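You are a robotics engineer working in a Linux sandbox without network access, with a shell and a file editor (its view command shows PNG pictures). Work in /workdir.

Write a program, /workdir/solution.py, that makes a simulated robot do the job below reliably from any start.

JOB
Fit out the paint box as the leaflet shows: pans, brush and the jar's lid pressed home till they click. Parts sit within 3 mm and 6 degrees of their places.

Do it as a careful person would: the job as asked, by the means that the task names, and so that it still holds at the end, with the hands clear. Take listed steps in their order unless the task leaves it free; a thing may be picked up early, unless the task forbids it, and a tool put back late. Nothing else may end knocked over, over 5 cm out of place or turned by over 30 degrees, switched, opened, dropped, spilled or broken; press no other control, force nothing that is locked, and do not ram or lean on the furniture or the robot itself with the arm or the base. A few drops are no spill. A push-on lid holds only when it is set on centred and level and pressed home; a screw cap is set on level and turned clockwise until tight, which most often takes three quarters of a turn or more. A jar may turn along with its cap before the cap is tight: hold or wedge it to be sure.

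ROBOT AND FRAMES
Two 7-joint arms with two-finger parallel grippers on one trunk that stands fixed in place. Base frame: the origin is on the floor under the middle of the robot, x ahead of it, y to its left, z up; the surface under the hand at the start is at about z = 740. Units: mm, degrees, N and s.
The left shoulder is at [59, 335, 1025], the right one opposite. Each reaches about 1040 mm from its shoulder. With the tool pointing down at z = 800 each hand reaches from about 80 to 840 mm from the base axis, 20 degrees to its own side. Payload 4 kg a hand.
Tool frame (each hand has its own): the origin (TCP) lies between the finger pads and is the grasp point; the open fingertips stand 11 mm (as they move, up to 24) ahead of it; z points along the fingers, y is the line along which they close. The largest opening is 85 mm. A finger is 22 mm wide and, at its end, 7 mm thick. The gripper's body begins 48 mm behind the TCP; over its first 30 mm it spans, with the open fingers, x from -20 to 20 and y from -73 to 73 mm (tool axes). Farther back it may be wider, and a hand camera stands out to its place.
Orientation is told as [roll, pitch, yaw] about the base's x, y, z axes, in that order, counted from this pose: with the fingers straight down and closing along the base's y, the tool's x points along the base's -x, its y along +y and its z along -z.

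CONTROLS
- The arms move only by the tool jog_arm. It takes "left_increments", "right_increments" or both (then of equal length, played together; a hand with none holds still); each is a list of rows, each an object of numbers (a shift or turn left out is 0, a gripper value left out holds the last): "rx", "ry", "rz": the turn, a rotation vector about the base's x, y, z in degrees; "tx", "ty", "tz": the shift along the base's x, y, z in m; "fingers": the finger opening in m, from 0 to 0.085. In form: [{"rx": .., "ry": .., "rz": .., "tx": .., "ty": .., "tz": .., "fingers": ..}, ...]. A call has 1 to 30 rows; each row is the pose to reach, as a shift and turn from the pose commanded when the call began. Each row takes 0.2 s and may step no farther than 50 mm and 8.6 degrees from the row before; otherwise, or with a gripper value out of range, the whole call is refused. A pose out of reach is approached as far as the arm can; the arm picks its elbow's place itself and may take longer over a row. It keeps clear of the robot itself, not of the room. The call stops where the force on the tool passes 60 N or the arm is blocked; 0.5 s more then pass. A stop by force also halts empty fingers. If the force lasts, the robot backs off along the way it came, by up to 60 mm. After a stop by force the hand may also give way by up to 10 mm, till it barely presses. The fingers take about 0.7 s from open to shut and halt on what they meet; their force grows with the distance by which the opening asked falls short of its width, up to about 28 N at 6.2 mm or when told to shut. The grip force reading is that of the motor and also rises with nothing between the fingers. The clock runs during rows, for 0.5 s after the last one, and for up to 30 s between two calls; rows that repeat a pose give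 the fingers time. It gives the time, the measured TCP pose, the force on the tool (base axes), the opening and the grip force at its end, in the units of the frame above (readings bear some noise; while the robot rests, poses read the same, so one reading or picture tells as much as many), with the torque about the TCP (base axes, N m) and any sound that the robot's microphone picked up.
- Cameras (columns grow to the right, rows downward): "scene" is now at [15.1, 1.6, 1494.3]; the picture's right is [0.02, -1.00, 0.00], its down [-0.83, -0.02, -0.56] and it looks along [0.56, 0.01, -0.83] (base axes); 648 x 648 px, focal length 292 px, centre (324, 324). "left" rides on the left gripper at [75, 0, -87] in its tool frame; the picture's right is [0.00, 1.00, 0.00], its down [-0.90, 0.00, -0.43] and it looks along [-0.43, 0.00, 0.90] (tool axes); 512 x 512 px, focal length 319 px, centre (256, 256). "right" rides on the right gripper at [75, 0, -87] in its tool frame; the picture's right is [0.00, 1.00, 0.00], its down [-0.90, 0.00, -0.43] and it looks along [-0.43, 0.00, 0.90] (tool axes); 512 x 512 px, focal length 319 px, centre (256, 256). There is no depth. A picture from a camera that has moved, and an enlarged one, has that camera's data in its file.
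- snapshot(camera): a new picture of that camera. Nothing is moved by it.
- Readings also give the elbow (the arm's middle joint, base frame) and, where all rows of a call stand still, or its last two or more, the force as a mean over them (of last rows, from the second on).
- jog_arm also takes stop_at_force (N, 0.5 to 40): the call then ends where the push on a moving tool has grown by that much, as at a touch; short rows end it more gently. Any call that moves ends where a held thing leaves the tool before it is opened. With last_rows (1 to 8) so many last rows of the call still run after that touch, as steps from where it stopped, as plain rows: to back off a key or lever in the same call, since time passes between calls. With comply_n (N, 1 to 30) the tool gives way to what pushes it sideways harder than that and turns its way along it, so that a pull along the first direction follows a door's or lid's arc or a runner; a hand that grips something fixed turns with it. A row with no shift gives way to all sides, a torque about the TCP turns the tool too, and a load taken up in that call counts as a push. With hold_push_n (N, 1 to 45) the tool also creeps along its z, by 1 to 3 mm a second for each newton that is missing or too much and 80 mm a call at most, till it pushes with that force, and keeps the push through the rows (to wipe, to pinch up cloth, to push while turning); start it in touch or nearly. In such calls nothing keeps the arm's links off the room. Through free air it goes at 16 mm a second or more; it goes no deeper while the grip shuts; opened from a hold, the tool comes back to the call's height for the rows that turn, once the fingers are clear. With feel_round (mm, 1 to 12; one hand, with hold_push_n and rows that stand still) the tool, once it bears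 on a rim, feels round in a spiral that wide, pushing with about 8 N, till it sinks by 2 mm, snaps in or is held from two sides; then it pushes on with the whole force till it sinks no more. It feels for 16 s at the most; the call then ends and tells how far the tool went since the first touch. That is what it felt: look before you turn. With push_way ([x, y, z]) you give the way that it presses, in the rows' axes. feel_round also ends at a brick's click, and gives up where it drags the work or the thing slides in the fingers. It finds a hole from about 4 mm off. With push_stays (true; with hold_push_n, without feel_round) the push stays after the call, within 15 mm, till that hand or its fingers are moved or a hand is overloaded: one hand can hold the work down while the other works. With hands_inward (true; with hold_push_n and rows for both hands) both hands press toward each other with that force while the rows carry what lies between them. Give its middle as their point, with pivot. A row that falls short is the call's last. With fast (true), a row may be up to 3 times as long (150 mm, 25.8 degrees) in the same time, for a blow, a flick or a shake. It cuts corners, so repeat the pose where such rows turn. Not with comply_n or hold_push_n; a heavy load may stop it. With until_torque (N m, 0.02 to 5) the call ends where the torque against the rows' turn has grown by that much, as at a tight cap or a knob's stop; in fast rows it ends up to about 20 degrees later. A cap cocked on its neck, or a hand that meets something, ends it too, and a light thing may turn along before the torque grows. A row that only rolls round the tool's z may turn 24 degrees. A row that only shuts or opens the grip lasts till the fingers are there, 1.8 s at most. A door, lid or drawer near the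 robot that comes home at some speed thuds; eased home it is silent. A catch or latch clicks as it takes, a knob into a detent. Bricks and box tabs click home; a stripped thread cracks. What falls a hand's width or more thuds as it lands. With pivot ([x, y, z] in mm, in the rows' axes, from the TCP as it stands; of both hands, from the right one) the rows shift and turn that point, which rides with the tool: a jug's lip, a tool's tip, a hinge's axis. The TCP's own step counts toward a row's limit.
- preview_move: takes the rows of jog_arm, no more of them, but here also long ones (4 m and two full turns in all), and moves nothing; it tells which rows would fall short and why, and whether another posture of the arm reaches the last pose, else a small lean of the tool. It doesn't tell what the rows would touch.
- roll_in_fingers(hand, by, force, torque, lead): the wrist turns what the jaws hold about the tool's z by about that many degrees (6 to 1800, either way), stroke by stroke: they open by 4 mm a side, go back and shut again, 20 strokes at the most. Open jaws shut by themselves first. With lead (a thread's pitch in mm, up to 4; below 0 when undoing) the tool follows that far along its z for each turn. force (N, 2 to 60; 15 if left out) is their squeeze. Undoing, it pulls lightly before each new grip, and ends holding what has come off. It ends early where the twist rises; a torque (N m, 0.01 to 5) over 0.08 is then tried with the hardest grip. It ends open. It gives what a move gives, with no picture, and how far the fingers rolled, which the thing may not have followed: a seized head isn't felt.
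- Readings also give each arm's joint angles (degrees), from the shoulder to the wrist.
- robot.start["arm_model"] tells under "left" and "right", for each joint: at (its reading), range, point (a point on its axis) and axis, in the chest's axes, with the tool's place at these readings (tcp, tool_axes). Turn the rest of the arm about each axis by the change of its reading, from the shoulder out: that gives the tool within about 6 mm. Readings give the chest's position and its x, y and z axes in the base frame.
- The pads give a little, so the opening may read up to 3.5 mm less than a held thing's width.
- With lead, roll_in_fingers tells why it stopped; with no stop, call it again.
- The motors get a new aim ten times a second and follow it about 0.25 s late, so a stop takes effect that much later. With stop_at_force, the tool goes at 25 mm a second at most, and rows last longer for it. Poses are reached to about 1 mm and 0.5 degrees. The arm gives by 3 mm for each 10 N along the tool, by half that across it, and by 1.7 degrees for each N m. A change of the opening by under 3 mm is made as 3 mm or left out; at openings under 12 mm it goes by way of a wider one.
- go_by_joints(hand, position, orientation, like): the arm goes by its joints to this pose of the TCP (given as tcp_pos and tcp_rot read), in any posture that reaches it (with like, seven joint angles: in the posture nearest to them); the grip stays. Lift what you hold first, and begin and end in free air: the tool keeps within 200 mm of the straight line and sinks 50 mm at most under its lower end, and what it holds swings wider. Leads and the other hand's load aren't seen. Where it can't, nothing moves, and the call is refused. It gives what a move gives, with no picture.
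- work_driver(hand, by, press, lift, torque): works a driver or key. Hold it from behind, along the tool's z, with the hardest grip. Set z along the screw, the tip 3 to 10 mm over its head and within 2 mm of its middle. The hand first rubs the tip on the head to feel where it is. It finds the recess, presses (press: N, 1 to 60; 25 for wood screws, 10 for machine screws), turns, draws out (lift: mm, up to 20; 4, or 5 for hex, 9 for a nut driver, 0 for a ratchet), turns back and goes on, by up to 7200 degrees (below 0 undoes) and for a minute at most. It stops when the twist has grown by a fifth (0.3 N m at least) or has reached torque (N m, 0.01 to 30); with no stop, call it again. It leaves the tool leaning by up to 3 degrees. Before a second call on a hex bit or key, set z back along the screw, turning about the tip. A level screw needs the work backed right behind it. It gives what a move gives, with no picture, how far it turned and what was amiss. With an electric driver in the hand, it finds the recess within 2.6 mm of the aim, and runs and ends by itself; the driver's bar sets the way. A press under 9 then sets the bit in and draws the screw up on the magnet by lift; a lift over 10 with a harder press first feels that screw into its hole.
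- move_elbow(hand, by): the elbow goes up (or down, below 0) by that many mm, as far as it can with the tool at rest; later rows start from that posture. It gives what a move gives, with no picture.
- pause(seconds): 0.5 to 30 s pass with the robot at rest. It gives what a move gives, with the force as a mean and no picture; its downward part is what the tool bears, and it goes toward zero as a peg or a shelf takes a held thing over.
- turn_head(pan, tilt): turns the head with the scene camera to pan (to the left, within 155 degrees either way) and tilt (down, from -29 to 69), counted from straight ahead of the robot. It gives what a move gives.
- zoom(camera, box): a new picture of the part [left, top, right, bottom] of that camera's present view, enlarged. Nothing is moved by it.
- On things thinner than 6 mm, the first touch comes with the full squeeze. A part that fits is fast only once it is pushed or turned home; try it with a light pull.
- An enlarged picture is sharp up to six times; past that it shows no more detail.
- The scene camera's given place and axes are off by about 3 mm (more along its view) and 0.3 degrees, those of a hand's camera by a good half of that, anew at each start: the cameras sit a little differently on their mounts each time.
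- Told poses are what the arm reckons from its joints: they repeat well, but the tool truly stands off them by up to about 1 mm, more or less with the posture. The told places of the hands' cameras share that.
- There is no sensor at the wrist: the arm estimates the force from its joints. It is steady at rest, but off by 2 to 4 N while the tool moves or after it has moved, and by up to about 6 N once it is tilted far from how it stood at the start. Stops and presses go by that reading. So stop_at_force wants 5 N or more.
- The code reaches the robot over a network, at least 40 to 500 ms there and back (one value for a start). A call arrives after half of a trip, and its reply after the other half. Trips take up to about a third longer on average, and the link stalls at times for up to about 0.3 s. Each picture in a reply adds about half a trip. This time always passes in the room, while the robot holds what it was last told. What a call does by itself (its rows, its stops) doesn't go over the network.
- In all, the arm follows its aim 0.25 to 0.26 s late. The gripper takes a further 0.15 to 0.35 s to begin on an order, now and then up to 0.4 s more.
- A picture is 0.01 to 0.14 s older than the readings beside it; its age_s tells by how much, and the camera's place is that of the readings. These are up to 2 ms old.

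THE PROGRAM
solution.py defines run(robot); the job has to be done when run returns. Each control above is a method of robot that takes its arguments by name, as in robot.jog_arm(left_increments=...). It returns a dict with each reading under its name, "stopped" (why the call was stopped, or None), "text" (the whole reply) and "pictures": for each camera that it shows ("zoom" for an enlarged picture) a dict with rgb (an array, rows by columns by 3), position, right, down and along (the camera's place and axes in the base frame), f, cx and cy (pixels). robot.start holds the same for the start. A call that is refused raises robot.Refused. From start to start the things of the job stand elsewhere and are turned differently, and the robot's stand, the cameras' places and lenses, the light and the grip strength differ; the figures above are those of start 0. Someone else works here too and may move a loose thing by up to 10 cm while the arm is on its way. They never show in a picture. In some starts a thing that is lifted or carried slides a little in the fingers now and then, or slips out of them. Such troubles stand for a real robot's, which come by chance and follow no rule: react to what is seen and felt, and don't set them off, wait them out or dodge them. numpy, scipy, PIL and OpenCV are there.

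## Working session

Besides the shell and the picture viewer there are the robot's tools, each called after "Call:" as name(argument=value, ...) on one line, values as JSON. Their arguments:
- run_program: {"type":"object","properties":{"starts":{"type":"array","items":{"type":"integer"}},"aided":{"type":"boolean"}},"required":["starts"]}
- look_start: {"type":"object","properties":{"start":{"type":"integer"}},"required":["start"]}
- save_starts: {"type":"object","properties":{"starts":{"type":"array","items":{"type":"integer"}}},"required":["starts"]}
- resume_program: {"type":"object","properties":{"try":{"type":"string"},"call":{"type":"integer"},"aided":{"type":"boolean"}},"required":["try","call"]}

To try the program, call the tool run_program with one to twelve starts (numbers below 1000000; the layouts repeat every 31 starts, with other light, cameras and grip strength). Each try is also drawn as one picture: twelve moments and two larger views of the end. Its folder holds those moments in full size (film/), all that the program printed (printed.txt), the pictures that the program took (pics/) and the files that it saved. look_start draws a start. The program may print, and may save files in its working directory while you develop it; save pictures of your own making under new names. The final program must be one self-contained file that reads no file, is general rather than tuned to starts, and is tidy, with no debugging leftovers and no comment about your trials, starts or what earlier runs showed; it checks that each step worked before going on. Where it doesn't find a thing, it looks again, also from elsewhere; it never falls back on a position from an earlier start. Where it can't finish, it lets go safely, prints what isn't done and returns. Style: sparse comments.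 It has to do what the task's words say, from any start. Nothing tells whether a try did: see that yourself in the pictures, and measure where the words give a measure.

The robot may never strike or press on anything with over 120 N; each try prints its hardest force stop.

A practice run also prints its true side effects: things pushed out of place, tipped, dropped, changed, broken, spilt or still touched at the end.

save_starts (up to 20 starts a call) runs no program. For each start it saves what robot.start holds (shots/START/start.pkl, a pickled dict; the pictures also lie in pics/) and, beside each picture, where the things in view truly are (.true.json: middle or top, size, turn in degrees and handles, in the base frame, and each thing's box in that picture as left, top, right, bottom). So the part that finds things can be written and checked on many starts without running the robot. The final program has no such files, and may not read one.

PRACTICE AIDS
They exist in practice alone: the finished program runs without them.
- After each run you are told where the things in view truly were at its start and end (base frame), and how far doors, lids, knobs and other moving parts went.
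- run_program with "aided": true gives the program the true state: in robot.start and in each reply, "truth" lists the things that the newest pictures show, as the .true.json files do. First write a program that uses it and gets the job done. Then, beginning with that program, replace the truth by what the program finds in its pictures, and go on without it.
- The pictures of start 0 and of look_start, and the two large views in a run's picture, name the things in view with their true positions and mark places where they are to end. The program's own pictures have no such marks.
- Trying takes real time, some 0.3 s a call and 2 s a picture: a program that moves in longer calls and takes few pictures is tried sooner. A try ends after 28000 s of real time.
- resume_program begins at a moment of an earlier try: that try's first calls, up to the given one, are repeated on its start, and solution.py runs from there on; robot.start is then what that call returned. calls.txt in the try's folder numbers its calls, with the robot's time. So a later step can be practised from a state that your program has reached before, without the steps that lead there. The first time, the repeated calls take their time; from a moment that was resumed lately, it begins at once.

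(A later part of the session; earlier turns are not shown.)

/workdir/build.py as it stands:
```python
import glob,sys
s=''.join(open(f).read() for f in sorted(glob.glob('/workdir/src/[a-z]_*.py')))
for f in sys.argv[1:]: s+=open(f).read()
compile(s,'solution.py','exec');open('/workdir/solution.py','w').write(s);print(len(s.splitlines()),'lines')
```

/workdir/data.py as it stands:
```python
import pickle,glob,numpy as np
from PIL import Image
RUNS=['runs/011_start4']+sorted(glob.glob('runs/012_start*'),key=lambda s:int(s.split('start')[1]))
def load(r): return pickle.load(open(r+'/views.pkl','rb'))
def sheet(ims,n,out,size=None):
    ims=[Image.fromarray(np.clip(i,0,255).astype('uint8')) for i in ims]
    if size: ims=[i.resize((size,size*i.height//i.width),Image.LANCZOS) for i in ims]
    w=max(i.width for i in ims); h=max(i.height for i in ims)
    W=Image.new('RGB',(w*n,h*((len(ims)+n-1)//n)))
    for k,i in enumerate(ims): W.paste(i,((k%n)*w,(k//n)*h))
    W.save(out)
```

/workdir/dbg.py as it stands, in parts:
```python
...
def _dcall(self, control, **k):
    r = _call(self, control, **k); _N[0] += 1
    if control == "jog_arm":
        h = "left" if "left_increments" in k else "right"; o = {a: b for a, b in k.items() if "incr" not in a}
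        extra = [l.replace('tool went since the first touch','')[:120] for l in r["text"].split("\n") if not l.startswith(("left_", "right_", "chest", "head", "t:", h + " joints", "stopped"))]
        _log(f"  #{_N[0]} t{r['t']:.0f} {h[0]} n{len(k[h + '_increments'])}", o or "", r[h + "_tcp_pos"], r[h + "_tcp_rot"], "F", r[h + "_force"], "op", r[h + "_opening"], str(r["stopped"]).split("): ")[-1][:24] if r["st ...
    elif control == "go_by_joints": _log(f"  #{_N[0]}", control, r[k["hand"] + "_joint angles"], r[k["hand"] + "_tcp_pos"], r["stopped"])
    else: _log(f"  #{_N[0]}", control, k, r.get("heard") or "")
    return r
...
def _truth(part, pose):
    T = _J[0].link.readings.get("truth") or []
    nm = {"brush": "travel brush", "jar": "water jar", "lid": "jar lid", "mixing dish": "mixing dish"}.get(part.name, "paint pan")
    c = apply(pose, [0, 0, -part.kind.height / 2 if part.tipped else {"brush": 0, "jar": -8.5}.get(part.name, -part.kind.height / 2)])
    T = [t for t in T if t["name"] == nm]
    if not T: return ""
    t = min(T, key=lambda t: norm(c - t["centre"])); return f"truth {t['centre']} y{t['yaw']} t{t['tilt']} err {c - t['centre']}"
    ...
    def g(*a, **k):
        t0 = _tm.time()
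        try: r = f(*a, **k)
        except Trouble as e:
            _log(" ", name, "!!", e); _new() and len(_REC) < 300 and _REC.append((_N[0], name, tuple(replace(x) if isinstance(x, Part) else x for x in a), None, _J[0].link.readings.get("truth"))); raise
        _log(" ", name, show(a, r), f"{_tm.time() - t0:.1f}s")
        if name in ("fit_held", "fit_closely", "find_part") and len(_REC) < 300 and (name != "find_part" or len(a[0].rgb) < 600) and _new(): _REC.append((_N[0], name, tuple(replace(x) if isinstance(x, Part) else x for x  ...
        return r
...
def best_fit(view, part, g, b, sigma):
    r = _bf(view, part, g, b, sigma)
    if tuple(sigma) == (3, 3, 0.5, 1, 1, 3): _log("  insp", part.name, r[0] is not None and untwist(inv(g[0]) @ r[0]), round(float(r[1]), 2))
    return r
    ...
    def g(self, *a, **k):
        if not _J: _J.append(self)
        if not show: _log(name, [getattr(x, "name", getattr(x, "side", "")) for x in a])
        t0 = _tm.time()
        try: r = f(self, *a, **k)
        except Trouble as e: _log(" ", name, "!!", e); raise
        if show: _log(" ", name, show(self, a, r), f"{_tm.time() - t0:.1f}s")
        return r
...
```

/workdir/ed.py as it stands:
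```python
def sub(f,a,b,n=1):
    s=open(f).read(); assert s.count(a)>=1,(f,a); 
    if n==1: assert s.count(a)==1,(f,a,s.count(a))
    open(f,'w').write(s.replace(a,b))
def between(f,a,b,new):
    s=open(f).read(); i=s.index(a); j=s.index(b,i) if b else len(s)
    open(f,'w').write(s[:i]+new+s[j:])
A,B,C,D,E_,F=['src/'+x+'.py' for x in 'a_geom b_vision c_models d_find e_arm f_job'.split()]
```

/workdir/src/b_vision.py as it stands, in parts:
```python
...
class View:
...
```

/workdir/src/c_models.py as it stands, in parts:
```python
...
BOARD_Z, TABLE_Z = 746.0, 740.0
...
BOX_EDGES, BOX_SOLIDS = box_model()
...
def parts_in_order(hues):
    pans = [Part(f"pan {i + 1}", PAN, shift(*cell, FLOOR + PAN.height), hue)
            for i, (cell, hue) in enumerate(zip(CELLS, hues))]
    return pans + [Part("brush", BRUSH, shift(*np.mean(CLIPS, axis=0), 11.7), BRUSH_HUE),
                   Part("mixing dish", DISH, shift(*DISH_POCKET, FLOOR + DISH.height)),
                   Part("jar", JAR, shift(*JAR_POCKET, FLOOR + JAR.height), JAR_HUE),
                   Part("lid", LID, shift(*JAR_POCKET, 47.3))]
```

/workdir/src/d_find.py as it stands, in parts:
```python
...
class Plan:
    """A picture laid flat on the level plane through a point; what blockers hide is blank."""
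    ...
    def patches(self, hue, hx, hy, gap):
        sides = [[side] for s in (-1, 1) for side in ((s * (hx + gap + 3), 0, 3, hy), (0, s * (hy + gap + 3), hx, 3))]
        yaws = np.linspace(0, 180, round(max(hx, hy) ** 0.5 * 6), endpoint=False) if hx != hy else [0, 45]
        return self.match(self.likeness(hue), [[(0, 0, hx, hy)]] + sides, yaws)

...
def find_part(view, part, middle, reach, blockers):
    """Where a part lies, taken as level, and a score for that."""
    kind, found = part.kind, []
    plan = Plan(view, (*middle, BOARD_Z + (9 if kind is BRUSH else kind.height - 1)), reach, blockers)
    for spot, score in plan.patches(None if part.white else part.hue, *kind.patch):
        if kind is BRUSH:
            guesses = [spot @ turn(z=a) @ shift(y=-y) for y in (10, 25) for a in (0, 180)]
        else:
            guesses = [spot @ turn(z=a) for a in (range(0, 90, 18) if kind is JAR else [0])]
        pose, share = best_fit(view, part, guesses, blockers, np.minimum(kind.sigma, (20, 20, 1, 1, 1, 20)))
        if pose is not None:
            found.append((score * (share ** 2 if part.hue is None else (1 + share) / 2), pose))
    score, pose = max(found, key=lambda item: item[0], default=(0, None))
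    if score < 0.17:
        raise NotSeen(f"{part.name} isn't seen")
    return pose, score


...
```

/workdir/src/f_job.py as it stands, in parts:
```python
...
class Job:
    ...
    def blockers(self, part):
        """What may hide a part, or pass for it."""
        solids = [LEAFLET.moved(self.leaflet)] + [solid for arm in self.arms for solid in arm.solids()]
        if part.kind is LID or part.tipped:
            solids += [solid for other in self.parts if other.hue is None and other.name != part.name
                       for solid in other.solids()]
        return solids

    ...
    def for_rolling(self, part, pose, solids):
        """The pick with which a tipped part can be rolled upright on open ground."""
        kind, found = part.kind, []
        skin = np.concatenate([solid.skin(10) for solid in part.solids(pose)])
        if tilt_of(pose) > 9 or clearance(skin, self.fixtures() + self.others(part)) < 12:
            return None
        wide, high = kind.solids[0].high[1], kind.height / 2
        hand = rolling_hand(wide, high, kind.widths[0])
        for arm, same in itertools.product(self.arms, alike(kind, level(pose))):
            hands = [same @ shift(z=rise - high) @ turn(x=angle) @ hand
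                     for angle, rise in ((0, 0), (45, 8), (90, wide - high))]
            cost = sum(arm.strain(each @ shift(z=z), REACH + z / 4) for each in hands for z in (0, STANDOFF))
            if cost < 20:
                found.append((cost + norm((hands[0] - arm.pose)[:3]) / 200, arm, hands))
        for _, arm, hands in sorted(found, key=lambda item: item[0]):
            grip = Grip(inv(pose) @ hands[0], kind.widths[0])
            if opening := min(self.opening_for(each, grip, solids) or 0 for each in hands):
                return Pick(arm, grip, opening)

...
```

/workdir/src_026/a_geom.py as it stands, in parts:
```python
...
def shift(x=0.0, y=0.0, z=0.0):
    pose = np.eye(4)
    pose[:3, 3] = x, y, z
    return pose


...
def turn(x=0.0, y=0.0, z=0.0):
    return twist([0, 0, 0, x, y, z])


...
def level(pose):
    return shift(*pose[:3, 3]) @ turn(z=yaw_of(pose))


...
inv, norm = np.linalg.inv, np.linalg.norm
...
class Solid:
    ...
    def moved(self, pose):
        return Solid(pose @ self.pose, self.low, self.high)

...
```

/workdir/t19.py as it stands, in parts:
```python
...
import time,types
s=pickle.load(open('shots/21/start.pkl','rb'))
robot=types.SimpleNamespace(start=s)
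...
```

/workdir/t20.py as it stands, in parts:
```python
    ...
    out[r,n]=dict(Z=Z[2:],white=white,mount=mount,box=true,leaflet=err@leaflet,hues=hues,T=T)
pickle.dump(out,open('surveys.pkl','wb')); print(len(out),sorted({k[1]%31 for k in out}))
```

```bash
cd /workdir && cat > t21.py <<'E'
from dev import *
import types,sys
S=pickle.load(open('surveys.pkl','rb'))
s=pickle.load(open('shots/21/start.pkl','rb'))
job=Job(types.SimpleNamespace(start=s))
for a in job.arms:
    job.link.readings[a.side+'_tcp_pos']=a.rest[:3,3]; job.link.readings[a.side+'_tcp_rot']=[0,0,a.sign*90]
def cands(view, part, middle, reach, blockers, sig):
    kind=part.kind
    plan = Plan(view, (*middle, BOARD_Z + kind.height - 1), reach, blockers)
    for spot, score in plan.patches(None, *kind.patch):
        yield spot,score,[best_fit(view, part, [spot], blockers, np.minimum(kind.sigma, g)) for g in sig]
for (r,n),d in list(S.items())[int(sys.argv[1])::2]:
    job.box=job.berth=d['box'];job.leaflet=d['leaflet'];job.parts=parts_in_order(d['hues'])
    for i,nm in ((9,'mixing dish'),(11,'jar lid')):
        part=job.parts[i]; t=[t for t in d['T'] if t['name']==nm][0]; good=[];bad=[]
        for z,y in zip(d['Z'],(-290,290)):
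            v=View(z,d['mount'],d['white'])
            bl=job.blockers(part)+[BOX_SOLIDS[0].moved(job.box @ shift(z=part.kind.height - 3))]
            for spot,score,fits in cands(v,part,(630,y),450,bl,[(20,20,1,1,1,20),(20,20,1,5,5,20)]):
                (good if norm(spot[:2,3]-t['centre'][:2])<20 else bad).append((round(float(score),2),*[round(float(f[1]),2) for f in fits],round(float(score*fits[0][1]**2),2),round(float(score*fits[1][1]**2),2),spot[:2,3].round().tolist()))
        print(r[5:],nm[:3],'t',t['tilt'],max(good,key=lambda g:g[3],default=None),'BAD',max(bad,key=lambda g:g[4],default=None))
        if i==9: part.pose=shift(*t['centre'][:2],762)@turn(z=t['yaw']+90)
E
export OMP_NUM_THREADS=1; (python3 t21.py 0 > v/a.txt & python3 t21.py 1 > v/b.txt; wait); cat v/a.txt v/b.txt | grep " mix " | sort -t'(' -k2 | cut -c1-150; cat v/a.txt v/b.txt | grep " jar " | awk '{print $8,$0}' | sort -n | cut -c1-150 | head -12
```

```text
023_start106 mix t 0 (0.31, 0.96, 0.96, 0.29, 0.29, [704.0, -470.0]) BAD (0.16, 0.21, 0.28, 0.01, 0.01, [502.0, -42.0])
021_start58 mix t 6 (0.33, 0.69, 0.98, 0.16, 0.31, [642.0, -330.0]) BAD (0.15, 0.34, 0.34, 0.02, 0.02, [738.0, -96.0])
019_start20 mix t 0 (0.33, 0.87, 0.88, 0.25, 0.26, [748.0, -308.0]) BAD (0.19, 0.25, 0.27, 0.01, 0.01, [724.0, -380.0])
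023_start113 mix t 0 (0.34, 0.87, 0.88, 0.26, 0.27, [744.0, -312.0]) BAD (0.16, 0.38, 0.42, 0.02, 0.03, [802.0, 70.0])
022_start120 mix t 6 (0.35, 0.65, 0.98, 0.15, 0.33, [642.0, -332.0]) BAD (0.15, 0.32, 0.32, 0.02, 0.02, [738.0, -96.0])
019_start1 mix t 0 (0.35, 0.93, 0.94, 0.3, 0.31, [730.0, -344.0]) BAD (0.37, 0.36, 0.38, 0.05, 0.05, [814.0, 16.0])
021_start75 mix t 0 (0.35, 0.95, 0.95, 0.31, 0.31, [700.0, -466.0]) BAD (0.19, 0.54, 0.53, 0.05, 0.05, [818.0, -18.0])
019_start16 mix t 0 (0.35, 0.97, 0.97, 0.33, 0.33, [730.0, -280.0]) BAD (0.13, 0.42, 0.48, 0.02, 0.03, [802.0, -88.0])
016_start7 mix t 0 (0.36, 0.94, 0.93, 0.31, 0.31, [774.0, -270.0]) BAD (0.28, 0.36, 0.37, 0.04, 0.04, [852.0, 22.0])
021_start38 mix t 0 (0.36, 0.94, 0.94, 0.32, 0.32, [776.0, -270.0]) BAD (0.2, 0.38, 0.38, 0.03, 0.03, [856.0, 22.0])
022_start100 mix t 0 (0.37, 0.93, 0.93, 0.32, 0.32, [774.0, -268.0]) BAD (0.18, 0.5, 0.5, 0.04, 0.04, [856.0, -92.0])
022_start122 mix t 0 (0.38, 0.96, 0.96, 0.35, 0.35, [776.0, -346.0]) BAD (0.18, 0.51, 0.52, 0.05, 0.05, [804.0, -242.0])
023_start115 mix t 0 (0.38, 0.99, 0.99, 0.37, 0.37, [652.0, -370.0]) BAD (0.32, 0.39, 0.4, 0.05, 0.05, [814.0, -42.0])
029_start52 mix t 7 (0.39, 0.7, 0.93, 0.19, 0.33, [794.0, -248.0]) BAD (0.21, 0.34, 0.37, 0.02, 0.03, [802.0, 18.0])
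023_start114 mix t 7 (0.39, 0.7, 0.93, 0.19, 0.34, [796.0, -248.0]) BAD (0.15, 0.44, 0.47, 0.03, 0.03, [802.0, 10.0])
022_start116 mix t 0 (0.39, 0.94, 0.94, 0.35, 0.34, [738.0, -298.0]) BAD (0.18, 0.36, 0.38, 0.02, 0.03, [484.0, 10.0])
019_start19 mix t 0 (0.39, 0.94, 0.94, 0.35, 0.35, [766.0, -278.0]) BAD (0.17, 0.47, 0.47, 0.04, 0.04, [814.0, -120.0])
016_start18 mix t 0 (0.39, 0.96, 0.96, 0.36, 0.36, [780.0, -274.0]) BAD (0.16, 0.49, 0.51, 0.04, 0.04, [812.0, -104.0])
021_start60 mix t 0 (0.39, 0.97, 0.97, 0.37, 0.37, [782.0, -350.0]) BAD (0.18, 0.32, 0.33, 0.02, 0.02, [802.0, -62.0])
023_start118 mix t 0 (0.4, 0.9, 0.9, 0.32, 0.32, [766.0, -246.0]) BAD (0.27, 0.37, 0.33, 0.04, 0.03, [854.0, 46.0])
021_start54 mix t 0 (0.4, 0.93, 0.93, 0.35, 0.35, [734.0, -298.0]) BAD (0.22, 0.27, 0.26, 0.02, 0.02, [796.0, -4.0])
023_start111 mix t 0 (0.4, 0.94, 0.94, 0.35, 0.35, [776.0, -268.0]) BAD (0.32, 0.44, 0.69, 0.06, 0.15, [812.0, 22.0])
026_start26 mix t 0 (0.4, 0.95, 0.95, 0.36, 0.36, [738.0, -294.0]) BAD (0.25, 0.38, 0.73, 0.04, 0.13, [854.0, 34.0])
023_start109 mix t 0 (0.4, 0.96, 0.96, 0.37, 0.37, [726.0, -276.0]) BAD (0.33, 0.48, 0.64, 0.08, 0.14, [800.0, 22.0])
019_start15 mix t 0 (0.4, 0.98, 0.97, 0.39, 0.38, [772.0, -298.0]) BAD (0.2, 0.31, 0.4, 0.02, 0.03, [746.0, 240.0])
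016_start4 mix t 0 (0.4, 0.99, 0.99, 0.39, 0.39, [732.0, -286.0]) BAD (0.18, 0.48, 0.52, 0.04, 0.05, [816.0, -128.0])
026_start21 mix t 7 (0.41, 0.71, 0.92, 0.21, 0.35, [792.0, -248.0]) BAD (0.31, 0.49, 0.69, 0.08, 0.15, [802.0, 22.0])
016_start25 mix t 0 (0.41, 0.91, 0.9, 0.33, 0.33, [768.0, -246.0]) BAD (0.24, 0.3, 0.35, 0.02, 0.03, [854.0, 46.0])
023_start112 mix t 0 (0.41, 0.95, 0.95, 0.37, 0.37, [766.0, -276.0]) BAD (0.15, 0.37, 0.41, 0.02, 0.03, [810.0, -122.0])
022_start104 mix t 0 (0.41, 0.96, 0.96, 0.38, 0.38, [710.0, -396.0]) BAD (0.18, 0.51, 0.54, 0.05, 0.05, [810.0, -174.0])
023_start107 mix t 0 (0.41, 0.96, 0.97, 0.38, 0.38, [726.0, -364.0]) BAD (0.19, 0.48, 0.49, 0.04, 0.05, [802.0, -192.0])
023_start119 mix t 0 (0.41, 0.97, 0.97, 0.38, 0.38, [738.0, -300.0]) BAD (0.19, 0.36, 0.41, 0.02, 0.03, [858.0, 30.0])
016_start2 mix t 0 (0.41, 0.97, 0.97, 0.38, 0.38, [766.0, -374.0]) BAD (0.15, 0.36, 0.35, 0.02, 0.02, [688.0, 206.0])
026_start9 mix t 5 (0.42, 0.81, 0.98, 0.27, 0.4, [796.0, -246.0]) BAD (0.21, 0.35, 0.38, 0.03, 0.03, [808.0, 18.0])
022_start102 mix t 5 (0.42, 0.85, 0.98, 0.31, 0.41, [796.0, -246.0]) BAD (0.18, 0.41, 0.42, 0.03, 0.03, [806.0, 16.0])
019_start8 mix t 0 (0.42, 0.89, 0.89, 0.33, 0.33, [730.0, -216.0]) BAD (0.2, 0.44, 0.46, 0.04, 0.04, [764.0, -172.0])
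019_start12 mix t 0 (0.42, 0.92, 0.92, 0.35, 0.35, [720.0, -296.0]) BAD (0.19, 0.34, 0.29, 0.02, 0.02, [798.0, -26.0])
023_start110 mix t 0 (0.42, 0.93, 0.93, 0.37, 0.37, [750.0, -256.0]) BAD (0.34, 0.49, 0.72, 0.08, 0.18, [802.0, 22.0])
019_start3 mix t 0 (0.42, 0.96, 0.96, 0.39, 0.38, [776.0, -228.0]) BAD (0.21, 0.4, 0.4, 0.03, 0.03, [806.0, 22.0])
020_start22 mix t 0 (0.42, 0.97, 0.97, 0.4, 0.4, [646.0, -370.0]) BAD (0.21, 0.42, 0.43, 0.04, 0.04, [802.0, -68.0])
022_start105 mix t 0 (0.43, 0.94, 0.94, 0.38, 0.38, [720.0, -298.0]) BAD (0.17, 0.37, 0.38, 0.02, 0.02, [698.0, -250.0])
019_start17 mix t 0 (0.43, 0.95, 0.94, 0.38, 0.38, [752.0, -256.0]) BAD (0.16, 0.5, 0.5, 0.04, 0.04, [804.0, -92.0])
029_start6 mix t 7 (0.44, 0.58, 0.95, 0.15, 0.4, [784.0, -342.0]) BAD (0.28, 0.54, 0.48, 0.08, 0.07, [794.0, -10.0])
022_start101 mix t 0 (0.44, 0.89, 0.89, 0.35, 0.35, [736.0, -214.0]) BAD (0.18, 0.45, 0.45, 0.04, 0.04, [768.0, -172.0])
024_start14 mix t 0 (0.44, 0.97, 0.97, 0.41, 0.41, [730.0, -364.0]) BAD (0.22, 0.35, 0.34, 0.03, 0.03, [806.0, 26.0])
021_start55 mix t 0 (0.44, 0.97, 0.97, 0.42, 0.41, [682.0, -366.0]) BAD (0.18, 0.4, 0.42, 0.03, 0.03, [808.0, -10.0])
016_start0 mix t 0 (0.45, 0.91, 0.91, 0.37, 0.38, [728.0, -416.0]) BAD (0.33, 0.37, 0.36, 0.04, 0.04, [796.0, -12.0])
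023_start108 mix t 0 (0.45, 0.94, 0.94, 0.39, 0.39, [766.0, -294.0]) BAD (0.3, 0.44, 0.45, 0.06, 0.06, [800.0, 18.0])
022_start117 mix t 0 (0.45, 0.96, 0.96, 0.41, 0.41, [682.0, -366.0]) BAD (0.18, 0.36, 0.36, 0.02, 0.02, [804.0, 16.0])
022_start103 mix t 4 (0.46, 0.78, 0.98, 0.28, 0.44, [798.0, -328.0]) BAD (0.18, 0.53, 0.55, 0.05, 0.05, [814.0, -192.0])
019_start5 mix t 0 (0.46, 0.93, 0.93, 0.4, 0.4, [726.0, -360.0]) BAD (0.25, 0.41, 0.41, 0.04, 0.04, [810.0, -10.0])
019_start11 mix t 0 (0.49, 0.94, 0.94, 0.43, 0.43, [708.0, -394.0]) BAD (0.31, 0.4, 0.39, 0.05, 0.05, [806.0, 18.0])
030_start28 mix t 0 (0.51, 0.94, 0.94, 0.45, 0.45, [588.0, -304.0]) BAD (0.31, 0.38, 0.38, 0.04, 0.04, [806.0, 24.0])
019_start10 mix t 4 (0.56, 0.7, 0.94, 0.28, 0.49, [792.0, -328.0]) BAD (0.27, 0.33, 0.33, 0.03, 0.03, [808.0, 10.0])
0.11, 030_start28 jar t 17 (0.59, 0.44, 0.96, 0.11, 0.55, [680.0, -322.0]) BAD (0.44, 0.47, 0.48, 0.1, 0.1, [798.0, -20.0])
0.21, 026_start26 jar t 11 (0.61, 0.59, 0.94, 0.21, 0.54, [696.0, -382.0]) BAD (0.42, 0.51, 0.46, 0.11, 0.09, [848.0, 58.0])
0.22, 023_start119 jar t 11 (0.63, 0.59, 0.97, 0.22, 0.59, [696.0, -382.0]) BAD (0.37, 0.63, 0.66, 0.15, 0.16, [850.0, 52.0])
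0.37, 019_start10 jar t 0 (0.51, 0.85, 0.85, 0.37, 0.37, [614.0, -362.0]) BAD (0.39, 0.47, 0.47, 0.09, 0.09, [808.0, 44.0])
0.38, 024_start14 jar t 0 (0.53, 0.85, 0.86, 0.38, 0.39, [590.0, -360.0]) BAD (0.38, 0.59, 0.57, 0.13, 0.12, [796.0, 154.0])
0.41, 022_start103 jar t 0 (0.5, 0.9, 0.9, 0.41, 0.41, [620.0, -366.0]) BAD (0.34, 0.61, 0.61, 0.13, 0.12, [808.0, -52.0])
0.42, 020_start22 jar t 0 (0.51, 0.91, 0.91, 0.42, 0.42, [702.0, -448.0]) BAD (0.39, 0.51, 0.52, 0.1, 0.11, [798.0, -54.0])
0.42, 022_start104 jar t 0 (0.54, 0.89, 0.89, 0.42, 0.42, [652.0, -330.0]) BAD (0.4, 0.53, 0.53, 0.11, 0.11, [802.0, -84.0])
0.42, 022_start122 jar t 0 (0.51, 0.9, 0.9, 0.42, 0.42, [616.0, -420.0]) BAD (0.4, 0.48, 0.48, 0.09, 0.09, [800.0, -50.0])
0.43, 019_start12 jar t 0 (0.56, 0.88, 0.88, 0.43, 0.43, [682.0, -398.0]) BAD (0.43, 0.61, 0.6, 0.16, 0.16, [802.0, -30.0])
0.43, 019_start16 jar t 0 (0.54, 0.89, 0.89, 0.43, 0.43, [588.0, -298.0]) BAD (0.3, 0.52, 0.54, 0.08, 0.09, [798.0, 14.0])
0.43, 019_start17 jar t 0 (0.53, 0.9, 0.9, 0.43, 0.43, [576.0, -280.0]) BAD (0.41, 0.56, 0.52, 0.13, 0.11, [798.0, 60.0])
```

```bash
cd /workdir && python3 - <<'E'
from ed import *
sub(D,"""    kind, found = part.kind, []
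    plan = Plan(view, (*middle, BOARD_Z + (9""","""    kind, found, tilt = part.kind, [], 5 if part.hue is None else 1
    plan = Plan(view, (*middle, BOARD_Z + (9""")
sub(D,"np.minimum(kind.sigma, (20, 20, 1, 1, 1, 20)))","np.minimum(kind.sigma, (20, 20, 1, tilt, tilt, 20)))")
sub(D,"""            found.append((score * (share ** 2 if part.hue is None else (1 + share) / 2), pose))""","""            found.append((score * (share ** 2 if part.hue is None else (1 + share) / 2), level(pose)))""")
E
python3 build.py dbg.py
```

```text
1594 lines
```

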